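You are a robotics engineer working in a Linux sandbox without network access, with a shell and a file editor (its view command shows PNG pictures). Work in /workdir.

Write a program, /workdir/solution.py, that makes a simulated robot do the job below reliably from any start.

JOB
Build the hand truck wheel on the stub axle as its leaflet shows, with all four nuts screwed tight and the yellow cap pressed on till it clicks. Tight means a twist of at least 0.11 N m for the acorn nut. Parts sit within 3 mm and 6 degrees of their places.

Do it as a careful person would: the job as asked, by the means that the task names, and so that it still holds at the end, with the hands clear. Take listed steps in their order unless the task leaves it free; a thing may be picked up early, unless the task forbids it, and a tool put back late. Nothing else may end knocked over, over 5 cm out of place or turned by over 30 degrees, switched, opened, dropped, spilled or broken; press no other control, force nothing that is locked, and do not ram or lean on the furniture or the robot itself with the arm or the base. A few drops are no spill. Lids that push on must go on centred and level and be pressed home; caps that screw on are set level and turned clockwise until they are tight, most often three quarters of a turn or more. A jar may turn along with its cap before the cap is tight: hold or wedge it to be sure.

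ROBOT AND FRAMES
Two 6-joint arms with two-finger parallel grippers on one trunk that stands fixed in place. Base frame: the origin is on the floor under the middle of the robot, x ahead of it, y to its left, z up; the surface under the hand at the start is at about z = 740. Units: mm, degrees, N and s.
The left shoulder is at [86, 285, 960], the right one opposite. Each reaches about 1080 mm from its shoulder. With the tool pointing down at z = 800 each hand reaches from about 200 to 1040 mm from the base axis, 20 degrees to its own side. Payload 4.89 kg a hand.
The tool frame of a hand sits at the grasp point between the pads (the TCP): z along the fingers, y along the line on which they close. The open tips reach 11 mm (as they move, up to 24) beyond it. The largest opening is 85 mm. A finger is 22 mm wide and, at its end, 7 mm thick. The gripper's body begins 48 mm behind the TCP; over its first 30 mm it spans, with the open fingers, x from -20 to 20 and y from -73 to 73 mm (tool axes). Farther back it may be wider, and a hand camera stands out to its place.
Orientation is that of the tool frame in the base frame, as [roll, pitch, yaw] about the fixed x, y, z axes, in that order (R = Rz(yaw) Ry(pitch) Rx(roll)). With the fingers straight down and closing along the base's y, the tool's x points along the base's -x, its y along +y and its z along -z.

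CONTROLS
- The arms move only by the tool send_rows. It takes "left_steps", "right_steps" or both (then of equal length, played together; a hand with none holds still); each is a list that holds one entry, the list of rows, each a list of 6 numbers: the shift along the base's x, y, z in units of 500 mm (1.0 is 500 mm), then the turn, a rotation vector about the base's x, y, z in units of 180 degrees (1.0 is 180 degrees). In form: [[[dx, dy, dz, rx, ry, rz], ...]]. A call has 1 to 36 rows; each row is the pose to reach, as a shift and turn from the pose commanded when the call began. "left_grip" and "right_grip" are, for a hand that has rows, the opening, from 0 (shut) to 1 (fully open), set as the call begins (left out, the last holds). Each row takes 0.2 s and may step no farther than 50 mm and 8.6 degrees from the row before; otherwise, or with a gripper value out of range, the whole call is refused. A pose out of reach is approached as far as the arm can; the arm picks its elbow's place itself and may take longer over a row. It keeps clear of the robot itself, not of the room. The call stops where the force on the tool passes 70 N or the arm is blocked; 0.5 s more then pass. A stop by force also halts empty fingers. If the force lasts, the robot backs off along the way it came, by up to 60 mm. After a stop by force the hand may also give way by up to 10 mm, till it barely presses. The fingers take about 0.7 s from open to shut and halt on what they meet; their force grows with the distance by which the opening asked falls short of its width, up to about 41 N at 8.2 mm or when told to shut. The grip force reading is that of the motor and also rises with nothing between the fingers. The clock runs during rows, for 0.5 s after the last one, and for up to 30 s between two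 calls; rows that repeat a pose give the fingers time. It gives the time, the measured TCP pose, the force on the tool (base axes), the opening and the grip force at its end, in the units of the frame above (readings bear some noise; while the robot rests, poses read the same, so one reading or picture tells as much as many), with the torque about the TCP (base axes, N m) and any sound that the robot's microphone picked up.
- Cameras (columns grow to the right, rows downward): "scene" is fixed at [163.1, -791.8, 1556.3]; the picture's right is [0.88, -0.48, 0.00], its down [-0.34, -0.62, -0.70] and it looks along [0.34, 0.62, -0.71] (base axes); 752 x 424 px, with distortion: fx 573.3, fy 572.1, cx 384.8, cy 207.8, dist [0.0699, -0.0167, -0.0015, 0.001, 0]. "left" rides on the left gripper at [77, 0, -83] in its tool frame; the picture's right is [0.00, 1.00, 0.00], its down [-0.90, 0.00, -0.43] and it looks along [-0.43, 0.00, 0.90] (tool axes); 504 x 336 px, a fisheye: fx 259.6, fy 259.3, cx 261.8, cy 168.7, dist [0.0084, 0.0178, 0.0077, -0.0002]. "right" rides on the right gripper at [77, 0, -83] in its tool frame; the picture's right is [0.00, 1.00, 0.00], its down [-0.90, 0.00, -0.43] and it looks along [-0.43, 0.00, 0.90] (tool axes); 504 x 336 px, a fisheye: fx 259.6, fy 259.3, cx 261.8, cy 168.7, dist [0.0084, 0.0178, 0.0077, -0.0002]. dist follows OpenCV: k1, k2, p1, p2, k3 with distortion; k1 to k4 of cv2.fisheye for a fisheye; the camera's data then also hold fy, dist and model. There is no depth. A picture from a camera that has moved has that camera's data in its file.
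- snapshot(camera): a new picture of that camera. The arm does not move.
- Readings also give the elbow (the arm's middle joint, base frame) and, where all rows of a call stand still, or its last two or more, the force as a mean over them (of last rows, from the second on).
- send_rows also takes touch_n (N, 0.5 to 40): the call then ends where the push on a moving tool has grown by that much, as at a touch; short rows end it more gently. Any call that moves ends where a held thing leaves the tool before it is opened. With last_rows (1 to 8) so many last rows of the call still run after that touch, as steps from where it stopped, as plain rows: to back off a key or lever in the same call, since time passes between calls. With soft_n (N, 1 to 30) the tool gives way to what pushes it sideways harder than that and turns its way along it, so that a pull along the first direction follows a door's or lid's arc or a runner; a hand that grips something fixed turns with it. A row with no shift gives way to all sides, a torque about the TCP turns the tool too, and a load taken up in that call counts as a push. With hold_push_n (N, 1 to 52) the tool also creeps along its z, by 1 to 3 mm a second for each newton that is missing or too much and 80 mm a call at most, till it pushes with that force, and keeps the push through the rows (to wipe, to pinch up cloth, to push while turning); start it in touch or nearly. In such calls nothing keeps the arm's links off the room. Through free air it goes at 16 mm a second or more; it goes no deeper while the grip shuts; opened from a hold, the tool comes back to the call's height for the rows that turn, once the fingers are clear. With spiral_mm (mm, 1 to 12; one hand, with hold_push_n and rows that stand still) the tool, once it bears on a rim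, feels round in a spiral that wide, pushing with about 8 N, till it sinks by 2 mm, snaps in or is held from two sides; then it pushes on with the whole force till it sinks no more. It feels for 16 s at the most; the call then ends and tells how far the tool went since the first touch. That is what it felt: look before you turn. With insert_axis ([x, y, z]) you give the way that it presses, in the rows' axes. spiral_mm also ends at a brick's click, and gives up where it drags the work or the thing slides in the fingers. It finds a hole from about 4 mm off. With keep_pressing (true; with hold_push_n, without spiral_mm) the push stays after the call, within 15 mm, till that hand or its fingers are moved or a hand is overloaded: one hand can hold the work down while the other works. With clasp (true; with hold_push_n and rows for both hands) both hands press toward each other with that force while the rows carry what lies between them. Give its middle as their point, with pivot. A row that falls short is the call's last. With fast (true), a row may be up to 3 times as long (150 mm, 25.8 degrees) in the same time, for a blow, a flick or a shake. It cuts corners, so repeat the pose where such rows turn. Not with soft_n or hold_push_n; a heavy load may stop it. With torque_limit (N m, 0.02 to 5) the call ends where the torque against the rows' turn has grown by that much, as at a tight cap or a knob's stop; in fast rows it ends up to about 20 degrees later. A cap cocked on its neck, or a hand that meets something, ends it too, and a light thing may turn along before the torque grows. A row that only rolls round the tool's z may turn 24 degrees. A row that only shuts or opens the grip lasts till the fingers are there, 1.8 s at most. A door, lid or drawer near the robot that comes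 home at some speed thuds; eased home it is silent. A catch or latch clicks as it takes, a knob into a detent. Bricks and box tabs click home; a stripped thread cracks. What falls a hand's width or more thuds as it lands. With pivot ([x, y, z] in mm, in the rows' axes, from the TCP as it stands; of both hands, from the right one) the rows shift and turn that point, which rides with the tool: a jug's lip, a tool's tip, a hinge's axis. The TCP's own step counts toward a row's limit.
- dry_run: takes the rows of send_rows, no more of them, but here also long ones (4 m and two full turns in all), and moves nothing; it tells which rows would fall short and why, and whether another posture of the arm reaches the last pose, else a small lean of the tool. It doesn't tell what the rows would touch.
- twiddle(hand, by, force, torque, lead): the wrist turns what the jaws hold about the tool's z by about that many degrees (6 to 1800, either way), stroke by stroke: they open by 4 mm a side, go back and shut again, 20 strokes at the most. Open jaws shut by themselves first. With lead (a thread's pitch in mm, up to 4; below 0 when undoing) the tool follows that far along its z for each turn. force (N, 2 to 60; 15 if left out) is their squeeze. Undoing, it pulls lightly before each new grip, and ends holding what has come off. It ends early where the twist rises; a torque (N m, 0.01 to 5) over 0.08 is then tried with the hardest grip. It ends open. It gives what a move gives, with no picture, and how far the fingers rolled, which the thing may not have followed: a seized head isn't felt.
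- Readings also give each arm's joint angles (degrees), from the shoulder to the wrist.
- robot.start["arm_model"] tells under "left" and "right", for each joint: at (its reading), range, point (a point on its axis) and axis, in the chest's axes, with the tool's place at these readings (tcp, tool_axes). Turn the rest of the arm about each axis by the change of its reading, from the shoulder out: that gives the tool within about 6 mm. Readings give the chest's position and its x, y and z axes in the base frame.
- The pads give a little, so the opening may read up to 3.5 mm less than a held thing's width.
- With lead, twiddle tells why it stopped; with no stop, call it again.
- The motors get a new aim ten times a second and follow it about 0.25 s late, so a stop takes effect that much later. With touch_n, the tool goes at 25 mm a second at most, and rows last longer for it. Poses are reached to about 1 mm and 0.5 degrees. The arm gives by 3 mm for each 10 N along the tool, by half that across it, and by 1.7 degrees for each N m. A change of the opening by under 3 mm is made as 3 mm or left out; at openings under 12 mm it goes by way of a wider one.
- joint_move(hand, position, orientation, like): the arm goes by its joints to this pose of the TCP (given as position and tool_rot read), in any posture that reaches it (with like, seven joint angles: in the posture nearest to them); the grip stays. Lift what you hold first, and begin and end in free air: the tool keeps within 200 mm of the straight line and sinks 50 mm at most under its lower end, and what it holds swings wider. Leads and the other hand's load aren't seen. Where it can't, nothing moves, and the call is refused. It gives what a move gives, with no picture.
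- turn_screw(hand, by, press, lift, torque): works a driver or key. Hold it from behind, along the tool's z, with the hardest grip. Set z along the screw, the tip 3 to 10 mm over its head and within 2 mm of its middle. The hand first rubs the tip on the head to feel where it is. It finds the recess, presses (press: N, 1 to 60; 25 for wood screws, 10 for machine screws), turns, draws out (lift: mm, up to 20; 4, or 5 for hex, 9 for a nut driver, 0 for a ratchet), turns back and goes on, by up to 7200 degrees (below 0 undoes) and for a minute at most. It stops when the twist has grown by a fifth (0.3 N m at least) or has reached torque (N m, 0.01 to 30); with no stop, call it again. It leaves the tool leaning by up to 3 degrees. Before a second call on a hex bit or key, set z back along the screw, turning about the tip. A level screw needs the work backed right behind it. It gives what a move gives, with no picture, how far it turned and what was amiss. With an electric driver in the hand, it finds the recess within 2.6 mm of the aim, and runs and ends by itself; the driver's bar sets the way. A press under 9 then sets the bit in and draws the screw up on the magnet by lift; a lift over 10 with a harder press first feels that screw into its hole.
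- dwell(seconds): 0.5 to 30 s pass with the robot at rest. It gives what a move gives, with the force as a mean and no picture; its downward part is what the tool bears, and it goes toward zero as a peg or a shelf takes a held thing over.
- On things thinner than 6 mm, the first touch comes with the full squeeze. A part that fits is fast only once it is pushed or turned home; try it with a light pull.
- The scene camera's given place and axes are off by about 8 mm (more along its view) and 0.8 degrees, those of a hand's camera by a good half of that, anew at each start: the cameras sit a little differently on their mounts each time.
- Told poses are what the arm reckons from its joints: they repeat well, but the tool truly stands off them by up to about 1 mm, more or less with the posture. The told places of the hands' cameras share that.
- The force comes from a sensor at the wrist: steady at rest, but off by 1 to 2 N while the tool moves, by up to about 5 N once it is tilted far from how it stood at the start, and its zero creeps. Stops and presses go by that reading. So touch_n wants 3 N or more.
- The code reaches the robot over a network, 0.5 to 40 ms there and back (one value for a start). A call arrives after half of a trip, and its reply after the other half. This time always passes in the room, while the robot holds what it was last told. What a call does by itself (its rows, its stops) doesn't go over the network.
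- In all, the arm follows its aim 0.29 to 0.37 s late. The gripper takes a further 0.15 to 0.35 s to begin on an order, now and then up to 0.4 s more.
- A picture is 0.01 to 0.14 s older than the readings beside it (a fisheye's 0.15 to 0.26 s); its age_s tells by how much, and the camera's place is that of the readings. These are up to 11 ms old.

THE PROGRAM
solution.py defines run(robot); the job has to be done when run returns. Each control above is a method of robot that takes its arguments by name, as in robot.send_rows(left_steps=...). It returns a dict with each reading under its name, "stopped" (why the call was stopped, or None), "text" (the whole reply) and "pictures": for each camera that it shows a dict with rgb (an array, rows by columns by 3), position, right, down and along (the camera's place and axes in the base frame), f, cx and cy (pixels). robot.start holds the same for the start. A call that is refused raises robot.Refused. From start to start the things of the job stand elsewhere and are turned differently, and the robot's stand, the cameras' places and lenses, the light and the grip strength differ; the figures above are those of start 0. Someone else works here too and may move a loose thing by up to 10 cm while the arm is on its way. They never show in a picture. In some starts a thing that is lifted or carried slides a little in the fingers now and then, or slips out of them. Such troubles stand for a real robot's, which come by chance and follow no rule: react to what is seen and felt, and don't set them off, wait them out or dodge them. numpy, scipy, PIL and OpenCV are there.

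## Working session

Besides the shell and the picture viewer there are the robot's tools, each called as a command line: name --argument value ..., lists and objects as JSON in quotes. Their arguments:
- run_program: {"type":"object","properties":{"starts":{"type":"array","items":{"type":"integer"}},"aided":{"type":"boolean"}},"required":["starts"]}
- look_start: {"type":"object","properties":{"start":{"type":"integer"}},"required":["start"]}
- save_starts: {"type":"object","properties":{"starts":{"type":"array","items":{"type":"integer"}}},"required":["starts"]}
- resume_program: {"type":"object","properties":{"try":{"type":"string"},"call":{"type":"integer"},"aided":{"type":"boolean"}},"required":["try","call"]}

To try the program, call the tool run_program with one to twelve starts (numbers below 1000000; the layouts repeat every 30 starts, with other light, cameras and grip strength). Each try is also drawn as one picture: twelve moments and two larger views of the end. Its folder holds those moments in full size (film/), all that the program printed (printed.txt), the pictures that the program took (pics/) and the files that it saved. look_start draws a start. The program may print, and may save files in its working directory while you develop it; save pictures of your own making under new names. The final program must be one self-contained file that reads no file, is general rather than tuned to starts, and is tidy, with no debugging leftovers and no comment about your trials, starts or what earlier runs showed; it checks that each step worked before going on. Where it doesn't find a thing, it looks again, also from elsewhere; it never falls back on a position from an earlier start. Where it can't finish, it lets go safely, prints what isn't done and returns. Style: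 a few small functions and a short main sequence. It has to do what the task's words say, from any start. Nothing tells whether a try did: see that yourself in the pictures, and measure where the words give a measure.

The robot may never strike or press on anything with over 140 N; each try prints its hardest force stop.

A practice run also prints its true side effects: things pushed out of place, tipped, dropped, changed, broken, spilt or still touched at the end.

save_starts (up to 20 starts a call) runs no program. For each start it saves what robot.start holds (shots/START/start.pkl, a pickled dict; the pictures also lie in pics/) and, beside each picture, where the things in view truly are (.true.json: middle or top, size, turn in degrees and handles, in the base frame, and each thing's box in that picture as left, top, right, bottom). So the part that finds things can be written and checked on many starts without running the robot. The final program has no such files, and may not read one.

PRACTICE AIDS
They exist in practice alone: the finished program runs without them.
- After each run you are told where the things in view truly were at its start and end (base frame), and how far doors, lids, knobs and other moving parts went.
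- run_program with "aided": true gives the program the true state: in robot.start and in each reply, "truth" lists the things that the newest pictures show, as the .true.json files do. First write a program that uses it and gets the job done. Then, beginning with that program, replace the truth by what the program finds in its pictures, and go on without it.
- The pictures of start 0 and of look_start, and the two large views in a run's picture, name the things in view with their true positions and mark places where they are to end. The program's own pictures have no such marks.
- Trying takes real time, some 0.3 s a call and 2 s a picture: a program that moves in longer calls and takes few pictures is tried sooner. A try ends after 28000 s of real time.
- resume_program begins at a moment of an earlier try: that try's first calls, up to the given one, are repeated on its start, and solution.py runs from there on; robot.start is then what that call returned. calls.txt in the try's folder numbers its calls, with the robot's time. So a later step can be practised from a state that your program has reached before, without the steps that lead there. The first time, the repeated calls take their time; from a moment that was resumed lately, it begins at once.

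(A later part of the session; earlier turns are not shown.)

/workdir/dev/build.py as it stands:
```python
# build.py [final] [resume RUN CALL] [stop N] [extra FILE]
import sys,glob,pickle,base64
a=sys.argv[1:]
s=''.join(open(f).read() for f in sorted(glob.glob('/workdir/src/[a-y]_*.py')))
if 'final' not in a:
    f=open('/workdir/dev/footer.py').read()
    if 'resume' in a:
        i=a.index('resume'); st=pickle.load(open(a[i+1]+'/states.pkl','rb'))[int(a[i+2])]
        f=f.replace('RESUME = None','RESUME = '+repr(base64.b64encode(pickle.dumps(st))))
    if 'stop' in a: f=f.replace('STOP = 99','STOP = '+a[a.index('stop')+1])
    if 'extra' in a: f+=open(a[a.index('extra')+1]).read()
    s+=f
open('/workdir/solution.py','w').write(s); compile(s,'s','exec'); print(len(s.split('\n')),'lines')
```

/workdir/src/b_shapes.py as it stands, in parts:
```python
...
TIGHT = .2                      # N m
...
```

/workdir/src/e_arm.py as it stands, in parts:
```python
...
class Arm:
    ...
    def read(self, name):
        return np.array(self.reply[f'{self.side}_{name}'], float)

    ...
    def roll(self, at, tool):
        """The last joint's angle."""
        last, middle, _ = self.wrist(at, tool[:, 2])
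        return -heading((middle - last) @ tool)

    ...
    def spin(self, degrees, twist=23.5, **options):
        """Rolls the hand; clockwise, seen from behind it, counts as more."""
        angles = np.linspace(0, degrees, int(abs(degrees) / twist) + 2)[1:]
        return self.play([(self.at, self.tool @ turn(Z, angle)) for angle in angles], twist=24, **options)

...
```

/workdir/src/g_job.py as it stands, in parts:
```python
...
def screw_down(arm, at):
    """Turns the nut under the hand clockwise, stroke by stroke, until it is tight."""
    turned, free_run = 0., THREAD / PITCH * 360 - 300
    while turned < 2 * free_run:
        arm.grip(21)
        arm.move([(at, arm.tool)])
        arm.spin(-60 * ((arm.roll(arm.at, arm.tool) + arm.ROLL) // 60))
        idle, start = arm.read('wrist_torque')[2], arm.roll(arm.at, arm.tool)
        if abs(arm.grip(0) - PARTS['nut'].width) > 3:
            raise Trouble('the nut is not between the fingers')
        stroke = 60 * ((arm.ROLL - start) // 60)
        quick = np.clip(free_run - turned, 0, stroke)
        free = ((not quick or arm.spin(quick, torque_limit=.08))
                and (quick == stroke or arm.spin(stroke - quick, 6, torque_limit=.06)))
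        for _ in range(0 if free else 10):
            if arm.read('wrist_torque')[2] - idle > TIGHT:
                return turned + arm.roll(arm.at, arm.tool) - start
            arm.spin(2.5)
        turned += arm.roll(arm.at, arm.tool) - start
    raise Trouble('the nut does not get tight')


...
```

```bash
cd /workdir; grep '^  [0-9]' runs/015_start35/log.txt | cut -c1-200 | sed -n '1,400p' | grep -v 'go.travel' | tail -110
```

```text
  84 t158 r mount.grip 1 {'grip': 44} p[ 566.4 -100.4  799.8] F[-0.4 -0.3  1. ] Tz0.0 gap44.4   
  90 t165 r look_at.spin 4  p[606.4  44.6 819.8] F[-0.7  0.   0.2] Tz0.0 gap85.2   
  95 t171 r look_at.spin 4  p[ 405.9 -239.2  869.3] F[-0.3 -0.5  0.4] Tz0.0 gap85.2   
  98 t179 r take.lower 7 {'touch_n': 6} p[ 404.4 -242.6  799.1] F[-1.2  0.2  0.6] Tz0.0 gap60.0   
  99 t181 r take.grip 1 {'grip': 0} p[ 404.3 -242.5  799.2] F[-1.   0.3  1.3] Tz0.02 gap40.8   
  102 t186 r mount.aim 1  p[566.  -99.1 912.5] F[-0.3 -0.6 -1.6] Tz-0.01 gap40.8   
  103 t190 r slip_on.lower 21 {'touch_n': 7} p[565.5 -99.  831.9] F[-1.6 -0.3  3.3] Tz0.01 gap40.8   
  104 t192 r mount.grip 1 {'grip': 50} p[565.4 -99.  832.1] F[-0.6  0.   0.7] Tz0.01 gap50.4   
  110 t200 r look_at.spin 4  p[ 529.8 -425.5  823.1] F[-1.3  0.4  0.7] Tz0.01 gap85.2   
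  113 t205 r take.lower 7 {'touch_n': 6} p[ 529.1 -425.3  772.1] F[-0.4  0.7  0.4] Tz0.02 gap42.4   
  114 t207 r take.grip 1 {'grip': 0} p[ 529.1 -425.3  772.1] F[-0.5  0.8  0.7] Tz0.01 gap22.8   
  117 t211 r mount.aim 1  p[565.5 -99.4 885. ] F[-0.3  0.1 -0.5] Tz-0.02 gap22.8   
  118 t215 r slip_on.lower 13 {'touch_n': 7} p[565.3 -99.4 843.4] F[-1.1 -0.6  5.7] Tz0.0 gap22.8   
  119 t216 r mount.grip 1 {'grip': 32} p[565.3 -99.4 843.5] F[ 0.4 -0.4  1. ] Tz0.0 gap31.6   
  125 t224 r look_at.spin 4  p[ 742.  -475.5  829.5] F[-1.  -0.2  0. ] Tz0.0 gap85.2   
  128 t229 r take.lower 7 {'touch_n': 6} p[ 741.9 -475.3  766.2] F[-0.8 -0.2  1. ] Tz0.01 gap54.4   
  129 t231 r take.grip 1 {'grip': 0} p[ 741.9 -475.3  766.2] F[-0.8  0.5  0.9] Tz0.02 gap33.6   
  132 t236 r mount.aim 1  p[565.5 -99.5 880. ] F[-0.3 -0.5  0.3] Tz-0.01 gap33.6   
  133 t240 r slip_on.lower 13 {'touch_n': 7} p[565.2 -99.3 842.7] F[-2.1 -0.6  5.4] Tz0.01 gap33.6   
  134 t241 r mount.grip 1 {'grip': 44} p[565.1 -99.3 842.7] F[-0.5 -0.1  0.5] Tz0.01 gap43.6   
  140 t248 r look_at.spin 4  p[591.4 156.3 903.2] F[-0.6  0.5  0.4] Tz-0.01 gap85.2   
  143 t254 r take.lower 7 {'touch_n': 6} p[530.   99.3 793.3] F[-0.2  0.2  0.6] Tz0.01 gap72.4   
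  144 t257 r take.grip 1 {'grip': 0} p[529.5  99.  793.4] F[-2.1 -1.2  2.2] Tz-0.03 gap45.2   
  147 t261 r mount.aim 1  p[ 491.5 -100.3  905.6] F[-0.6  0.6 -3.2] Tz-0.01 gap45.2   
  148 t265 r slip_on.lower 21 {'touch_n': 7} p[ 491.  -100.2  829.3] F[-0.4  0.4 -2.3] Tz0.01 gap45.2   
  149 t267 r mount.grip 1 {'grip': 56} p[ 491.2 -100.1  828.8] F[-0.4  0.2  0.4] Tz0.0 gap56.8   
  155 t275 r look_at.spin 4  p[ 479.7 -561.4  869.3] F[-0.2 -0.3  0.3] Tz-0.01 gap85.2   
  158 t282 r take.lower 7 {'touch_n': 6} p[ 478.7 -564.3  765.6] F[-0.5 -0.3  0.6] Tz0.01 gap67.2   
  159 t285 r take.grip 1 {'grip': 0} p[ 478.6 -564.3  765.6] F[-0.3 -0.1  0.7] Tz0.01 gap48.4   
  162 t290 r mount.aim 1  p[ 566.3 -100.4  877.9] F[-0.9 -0.2 -0.8] Tz0.0 gap48.4   
  163 t294 r slip_on.lower 15 {'touch_n': 7} p[ 565.9 -100.3  834.9] F[-0.9 -1.2  2.4] Tz0.01 gap48.4 stopped in row 15 (right hand): the force on the tool changed by as much as  
  164 t304 r mount.slip_on 1 {'hold_push_n': 10, 'spiral_mm': 4} p[563.6 -98.7 832.3] F[ 1.2 -0.9 -0.8] Tz0.0 gap48.4 stopped in row 1 (right hand): it sank and bears again, or is held from two  
  165 t305 r mount.grip 1 {'grip': 58} p[563.6 -98.7 832.4] F[ 0.1 -0.3  0.3] Tz0.0 gap57.6   
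  171 t312 r look_at.spin 4  p[386.3 -12.9 819.5] F[-0.1 -0.3  0.4] Tz0.0 gap85.2   
  174 t319 r take.lower 7 {'touch_n': 6} p[377.5 -13.  767.7] F[ 0.2 -0.9  2.9] Tz0.03 gap31.6   
  175 t321 r take.grip 1 {'grip': 0} p[377.5 -13.  767.6] F[ 0.6 -0.9  3.2] Tz0.03 gap13.2   
  177 t327 r let_go.lower 5 {'touch_n': 4} p[373.6  10.8 760.5] F[-0.7  2.6 -1.2] Tz0.46 gap13.2 stopped in row 5 (right hand): the force on the tool changed by as much as   
  178 t329 r let_go.grip 1 {'grip': 27} p[373.6  10.8 760.4] F[-0.5  2.9 -1.7] Tz0.47 gap27.2   
  182 t334 r look_at.spin 4  p[355.9   0.6 819.5] F[0.  0.1 0.8] Tz0.0 gap85.2   
  185 t339 r take.lower 7 {'touch_n': 6} p[357.6   0.9 770.4] F[-0.4  0.2  0.9] Tz0.0 gap32.4   
  186 t341 r take.grip 1 {'grip': 0} p[357.6   0.9 770.3] F[-0.5  0.4  0.8] Tz0.01 gap12.8   
  189 t346 r mount.aim 1  p[592.9 -74.6 882.7] F[-0.1  0.7 -0.4] Tz0.0 gap12.8   
  190 t349 r slip_on.lower 13 {'touch_n': 7} p[593.  -74.2 847.4] F[-0.9  0.5  6.3] Tz-0.01 gap12.8   
  191 t350 r persist.mount 1  p[592.9 -73.9 847.4] F[ 0.1 -1.3  4.7] Tz0.02 gap12.8   
  192 t351 r screw_down.grip 1 {'grip': 21} p[592.8 -74.1 847.5] F[-0.3  0.1  0.4] Tz0.0 gap21.2   
  193 t352 r screw_down.screw_down 1  p[593.  -72.7 845.4] F[-0.2  0.4  0.2] Tz0.0 gap21.2   
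  194 t353 r screw_down.spin 3  p[593.  -72.7 845.3] F[0.3 0.7 1.1] Tz0.0 gap21.2   
  195 t355 r screw_down.grip 1 {'grip': 0} p[592.6 -73.3 845. ] F[-1.8 -1.8  1.1] Tz0.01 gap13.2   
  196 t358 r screw_down.spin 11 {'torque_limit': 0.08} p[592.  -73.2 844.4] F[-2.3 -2.9  0.3] Tz0.02 gap12.8   
  197 t359 r screw_down.grip 1 {'grip': 21} p[591.9 -73.2 844.4] F[-0.2  0.4  0.7] Tz-0.01 gap21.2   
  198 t360 r screw_down.screw_down 1  p[592.4 -72.5 844.3] F[-0.3  0.3  0.4] Tz-0.02 gap21.2   
  199 t363 r screw_down.spin 11  p[592.5 -72.3 844.8] F[-0.1  0.3  0.9] Tz0.0 gap21.2   
  200 t364 r screw_down.grip 1 {'grip': 0} p[592.3 -72.7 844.7] F[-1.5 -1.7  0.8] Tz-0.01 gap13.2   
  201 t368 r screw_down.spin 11 {'torque_limit': 0.08} p[592.1 -72.5 844.3] F[-0.2 -1.2  0.4] Tz0.0 gap12.8   
  202 t371 r screw_down.grip 1 {'grip': 21} p[592.3 -72.2 844.9] F[-0.4 -0.4  0. ] Tz-0.01 gap21.2   
  203 t372 r screw_down.screw_down 1  p[592.2 -72.2 844.9] F[-0.4 -0.3  0.3] Tz-0.02 gap21.2   
  204 t374 r screw_down.spin 11  p[592.3 -72.1 844.9] F[-0.4  0.2  0. ] Tz0.0 gap21.2   
  205 t376 r screw_down.grip 1 {'grip': 0} p[591.9 -72.6 844.7] F[-2.  -1.3  0. ] Tz-0.01 gap13.2   
  206 t379 r screw_down.spin 11 {'torque_limit': 0.08} p[592.5 -73.4 844.3] F[-2.5 -3.1  0.2] Tz0.02 gap12.8   
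  207 t380 r screw_down.grip 1 {'grip': 21} p[592.9 -72.7 845.3] F[ 0.4  0.6 -0.1] Tz-0.02 gap21.2   
  208 t381 r screw_down.screw_down 1  p[592.8 -72.7 845.3] F[0.2 0.5 0. ] Tz-0.01 gap21.2   
  209 t384 r screw_down.spin 11  p[592.7 -72.7 845.4] F[0.1 0.6 0.1] Tz-0.01 gap21.2   
  210 t385 r screw_down.grip 1 {'grip': 0} p[592.4 -73.2 845.3] F[-1.3 -2.  -0.4] Tz0.0 gap13.2   
  211 t389 r screw_down.spin 11 {'torque_limit': 0.08} p[592.6 -73.1 844.8] F[-0.1 -0.1 -1. ] Tz-0.01 gap12.8   
  212 t391 r screw_down.grip 1 {'grip': 21} p[593.  -72.7 845.7] F[-0.3  0.5 -0.5] Tz-0.01 gap21.2   
  213 t392 r screw_down.screw_down 1  p[593.  -72.7 845.7] F[-0.3  0.6 -0.4] Tz0.0 gap21.2   
  214 t395 r screw_down.spin 11  p[592.9 -72.5 845.5] F[0.  0.2 0.4] Tz0.0 gap21.2   
  215 t396 r screw_down.grip 1 {'grip': 0} p[592.3 -73.2 845.2] F[-1.6 -2.6  0. ] Tz0.01 gap13.2   
  216 t399 r screw_down.spin 11 {'torque_limit': 0.08} p[592.2 -73.1 844.4] F[-2.  -1.9 -0.5] Tz0.02 gap12.8   
  217 t400 r screw_down.grip 1 {'grip': 21} p[592.6 -72.4 845.3] F[0.3 0.2 0. ] Tz-0.02 gap21.2   
  218 t401 r screw_down.screw_down 1  p[592.6 -72.4 845.4] F[ 0.1  0.1 -0.1] Tz-0.02 gap21.2   
  219 t404 r screw_down.spin 11  p[592.7 -72.3 845. ] F[0.2 0.  0.4] Tz-0.01 gap21.2   
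  220 t405 r screw_down.grip 1 {'grip': 0} p[592.3 -72.9 844.8] F[-1.3 -2.2  0.2] Tz0.0 gap13.2   
  221 t408 r screw_down.spin 11 {'torque_limit': 0.08} p[592.2 -72.8 844.3] F[-1.  -0.3  0.2] Tz0.0 gap12.8   
  222 t410 r screw_down.grip 1 {'grip': 21} p[592.6 -72.4 845. ] F[-0.5  0.5  0.4] Tz-0.02 gap21.2   
  223 t411 r screw_down.screw_down 1  p[592.6 -72.4 845. ] F[-0.6  0.6  0.2] Tz-0.02 gap21.2   
  224 t414 r screw_down.spin 11  p[592.7 -72.4 845. ] F[ 0.   0.5 -0.2] Tz-0.02 gap21.2   
  225 t415 r screw_down.grip 1 {'grip': 0} p[592.1 -72.9 844.8] F[-1.4 -2.1 -0.7] Tz0.0 gap13.2   
  226 t418 r screw_down.spin 11 {'torque_limit': 0.08} p[592.  -73.  844.1] F[-1.6  0.7  0.2] Tz-0.02 gap12.8 stopped in row 11 (right hand): the torque grew by the amount asked; the co  
  227 t419 r screw_down.spin 1  p[592.3 -73.2 844.1] F[-0.4  0.3  0.5] Tz0.02 gap12.8   
  228 t420 r screw_down.spin 1  p[592.3 -73.2 844.1] F[0.1 0.3 0.1] Tz0.01 gap12.8   
  229 t421 r screw_down.spin 1  p[592.3 -73.2 844. ] F[ 0.6  0.2 -0.3] Tz0.01 gap12.8   
  230 t422 r screw_down.spin 1  p[592.3 -73.2 844. ] F[-0.6 -0.1 -0.5] Tz0.0 gap12.8   
  231 t422 r screw_down.spin 1  p[592.3 -73.3 844. ] F[ 0.2 -0.1  0.3] Tz0.01 gap12.8   
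  232 t423 r screw_down.spin 1  p[592.3 -73.3 844. ] F[-0.1 -0.2  0. ] Tz0.01 gap12.8   
  233 t424 r screw_down.spin 1  p[592.3 -73.3 844. ] F[-0.1  0.3  0.1] Tz0.01 gap12.8   
  234 t425 r screw_down.spin 1  p[592.3 -73.4 844. ] F[ 0.3 -0.2  0.2] Tz0.01 gap12.8   
  235 t426 r screw_down.spin 1  p[592.3 -73.4 844. ] F[ 0.8  0.6 -0.3] Tz0.01 gap12.8   
  236 t427 r screw_down.spin 1  p[592.4 -73.3 844. ] F[ 0.2  0.3 -0.1] Tz0.01 gap12.8   
  237 t428 r screw_down.grip 1 {'grip': 21} p[592.4 -73.3 844. ] F[ 0.2  0.6 -0.1] Tz0.0 gap21.2   
  238 t429 r screw_down.screw_down 1  p[593.  -72.9 845.2] F[-0.1  0.7 -0.1] Tz-0.01 gap21.2   
  239 t432 r screw_down.spin 11  p[593.  -72.9 845.1] F[0.2 0.9 0.2] Tz-0.01 gap21.2   
  240 t433 r screw_down.grip 1 {'grip': 0} p[592.5 -73.3 845.1] F[-2.  -0.7  0.1] Tz-0.01 gap13.2   
  241 t435 r screw_down.spin 8 {'torque_limit': 0.08} p[592.7 -73.3 844.5] F[-1.5 -2.4 -0.1] Tz0.01 gap13.2   
  242 t438 r screw_down.spin 13 {'torque_limit': 0.06} p[592.5 -73.4 844.3] F[-2.2 -2.2  0.3] Tz0.02 gap12.8   
  243 t440 r screw_down.grip 1 {'grip': 21} p[593.2 -72.7 845.3] F[ 0.   0.4 -0.1] Tz-0.01 gap21.2   
  244 t440 r screw_down.screw_down 1  p[593.1 -72.7 845.2] F[ 0.2  0.3 -0.1] Tz-0.01 gap21.2   
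  245 t443 r screw_down.spin 11  p[593.  -72.8 845.3] F[0.1 0.6 0.4] Tz-0.01 gap21.2   
  246 t445 r screw_down.grip 1 {'grip': 0} p[592.6 -73.3 845.4] F[-1.3 -1.7  0.6] Tz-0.01 gap12.8   
  247 t454 r screw_down.spin 36 {'torque_limit': 0.06} p[592.5 -73.3 844.7] F[-2.2 -2.   0.3] Tz0.01 gap12.8   
  248 t456 r screw_down.spin 5 {'torque_limit': 0.06} p[592.1 -72.9 844.8] F[-2.2  0.7 -0.1] Tz-0.09 gap12.8 stopped in row 5 (right hand): the torque grew by the amount asked; the com  
  249 t456 r screw_down.spin 1  p[593.  -73.8 844.8] F[-0.1  0.2 -0.4] Tz-0.01 gap12.8   
  250 t457 r screw_down.spin 1  p[593.1 -74.  844.8] F[ 1.4 -1.7 -0.6] Tz0.08 gap12.8   
  251 t458 r screw_down.spin 1  p[592.9 -74.  844.9] F[ 1.5 -1.5 -0.9] Tz0.1 gap13.2   
  252 t459 r screw_down.spin 1  p[592.9 -74.2 844.8] F[ 2.3 -2.7  0.4] Tz0.13 gap13.2   
  253 t460 r screw_down.spin 1  p[593.1 -74.2 844.8] F[ 1.6 -3.1  0.7] Tz0.15 gap13.2   
  254 t461 r screw_down.spin 1  p[593.3 -74.5 844.9] F[ 2.  -3.4 -0.1] Tz0.14 gap13.2   
  255 t462 r screw_down.spin 1  p[593.4 -74.8 844.8] F[ 3.  -2.8 -0.5] Tz0.15 gap13.2   
  256 t462 r screw_down.spin 1  p[593.6 -74.7 844.8] F[ 3.9 -3.5  0.3] Tz0.2 gap13.2   
  257 t464 r mount.grip 1 {'grip': 22} p[593.6 -74.8 844.8] F[0.2 0.9 0. ] Tz-0.01 gap22.4   
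```

```bash
cd /workdir; grep '^  [0-9]' runs/015_start35/log.txt | cut -c1-220 | sed -n '1,400p' | awk '$1>=40 && $1<=84'; ls runs/015_start35; cat runs/015_start35/printed.txt
```

```text
  40 t65 l go.travel 18 {'fast': True} p[ 450.   519.6 1099.6] F[-0.4 -1.1  0.7] Tz0.0 gap85.2   
  41 t69 r go.travel 15 {'fast': True, 'grip': 85} p[436.3 -78.8 824.6] F[-0.1 -0.6 -0.1] Tz0.01 gap85.2   
  43 t70 r look_at.spin 4  p[436.3 -79.1 824.7] F[-1.1  0.2 -0.3] Tz0.01 gap85.2   
  45 t74 r go.travel 5 {'fast': True, 'grip': 45} p[436.  -78.1 793.1] F[-0.5  0.1  0.4] Tz0.01 gap45.2   
  46 t76 r take.lower 7 {'touch_n': 6} p[436.  -78.  767.7] F[-0.2 -0.2 -0.1] Tz0.01 gap45.2   
  47 t78 r take.grip 1 {'grip': 0} p[435.9 -78.  767.7] F[-0.2  0.6 -0.1] Tz0.01 gap26.0   
  48 t81 r go.travel 12  p[ 566.  -100.   880.8] F[-0.7  0.3 -0.1] Tz-0.01 gap26.0   
  50 t82 r mount.aim 1  p[565.8 -98.6 880.7] F[-1.  -0.3  0.6] Tz-0.01 gap26.0   
  51 t84 r slip_on.lower 23 {'touch_n': 7} p[565.6 -98.8 862. ] F[-1.4 -0.5 -0.4] Tz-0.02 gap26.0 stopped in row 9 (right hand): the force on the tool changed by as much as   
  52 t90 r mount.slip_on 1 {'hold_push_n': 10, 'spiral_mm': 4} p[565.2 -99.  789.2] F[-0.7 -0.7  1. ] Tz0.02 gap26.0 stopped in row 1 (right hand): it sank and bears again, or is held from two  
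  53 t91 r mount.grip 1 {'grip': 35} p[565.1 -99.  789.2] F[-0.5 -0.2  0.3] Tz0.02 gap34.8   
  54 t92 r go.travel 1  p[564.8 -99.2 828.2] F[-0.2  0.3  0.2] Tz-0.01 gap34.8   
  55 t95 r go.travel 6 {'fast': True, 'grip': 85} p[565.7 -98.9 868.1] F[ 0.2  0.6 -0.2] Tz-0.02 gap85.2   
  57 t98 r go.travel 10 {'fast': True, 'grip': 85} p[ 734.6 -277.9  827.8] F[-0.7  0.4  0.7] Tz0.01 gap85.2   
  59 t99 r look_at.spin 4  p[ 734.8 -277.8  827.8] F[-1.1 -0.4  0.8] Tz-0.01 gap85.2   
  61 t103 r go.travel 6 {'fast': True, 'grip': 51} p[ 731.1 -277.   801.2] F[-0.8  0.   0.9] Tz0.0 gap51.2   
  62 t105 r take.lower 7 {'touch_n': 6} p[ 731.2 -277.1  776.1] F[-0.7  0.6  0.7] Tz0.01 gap51.2   
  63 t106 r take.grip 1 {'grip': 0} p[ 731.1 -277.   776.2] F[-1.   0.5  0.4] Tz0.0 gap29.6   
  64 t110 r go.travel 14  p[566.1 -99.7 875.3] F[-0.1  0.8  0.1] Tz0.0 gap29.6   
  66 t111 r mount.aim 1  p[564.9 -99.7 875.1] F[ 0.2  0.4 -1. ] Tz0.0 gap29.6   
  67 t113 r slip_on.lower 22 {'touch_n': 7} p[564.8 -99.5 856.8] F[-0.8 -0.7  0.7] Tz-0.01 gap29.6 stopped in row 9 (right hand): the force on the tool changed by as much as   
  68 t130 r mount.slip_on 1 {'hold_push_n': 10, 'spiral_mm': 4} p[ 564.  -100.5  791.3] F[-0.3  1.9  1.4] Tz-0.02 gap29.6 stopped in row 1 (right hand): it sank and bears again, or is held from two  
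  69 t132 r mount.grip 1 {'grip': 41} p[ 564.  -100.6  791.2] F[0.2 0.7 0.4] Tz-0.01 gap40.8   
  70 t132 r go.travel 1  p[ 564.3 -100.8  829.7] F[-0.9  0.3 -0.7] Tz-0.02 gap40.8   
  71 t135 r go.travel 6 {'fast': True, 'grip': 85} p[565.7 -99.4 867.1] F[-0.5 -0.1 -0.1] Tz-0.03 gap84.8   
  73 t138 r go.travel 12 {'fast': True, 'grip': 85} p[ 733.8 -145.7  829.3] F[-0.5 -0.4  0.6] Tz0.0 gap84.8   
  75 t140 r look_at.spin 4  p[ 733.9 -145.7  829.2] F[-0.3 -0.4  0.3] Tz0.0 gap84.8   
  77 t143 r go.travel 5 {'fast': True, 'grip': 54} p[ 735.4 -144.   792. ] F[-0.4 -0.2 -0.3] Tz0.01 gap54.0   
  78 t145 r take.lower 7 {'touch_n': 6} p[ 735.4 -144.2  766.9] F[0.1 0.1 0.5] Tz0.0 gap54.0   
  79 t147 r take.grip 1 {'grip': 0} p[ 735.4 -144.2  767. ] F[-0.1 -0.1  0.5] Tz0.0 gap34.4   
  80 t150 r go.travel 13  p[565.7 -99.5 879.8] F[-0.5 -0.2  0.2] Tz-0.01 gap34.4   
  82 t151 r mount.aim 1  p[ 566.6 -100.3  879.5] F[-0.8 -0.1 -0.1] Tz0.0 gap34.4   
  83 t156 r slip_on.lower 22 {'touch_n': 7} p[565.9 -99.9 799.8] F[-1.3  0.5  1.8] Tz0.0 gap34.4 stopped in row 22 (right hand): the force on the tool changed by as much as  
  84 t158 r mount.grip 1 {'grip': 44} p[ 566.4 -100.4  799.8] F[-0.4 -0.3  1. ] Tz0.0 gap44.4   
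calls.txt
film
film.png
log.txt
looks.pkl
pics
printed.txt
solution.py
states.pkl
[472] Not done: nut, nut, nut, washer, cap
```

```bash
cd /workdir; python3 - <<'E'
s=open('src/g_job.py').read()
s=s.replace("""        for _ in range(0 if free else 10):
            if arm.read('wrist_torque')[2] - idle > TIGHT:
                return turned + arm.roll(arm.at, arm.tool) - start
            arm.spin(2.5)
""","""        for nudge in range(0 if free else 14):
            twist = arm.read('wrist_torque')[2] - idle
            if twist > TIGHT:
                return turned + arm.roll(arm.at, arm.tool) - start
            if nudge > 3 and twist < .04 or arm.roll(arm.at, arm.tool) > arm.ROLL + 3:
                break
            arm.spin(2.5)
""")
open('src/g_job.py','w').write(s)
E
python3 dev/build.py
```

```text
1200 lines
```

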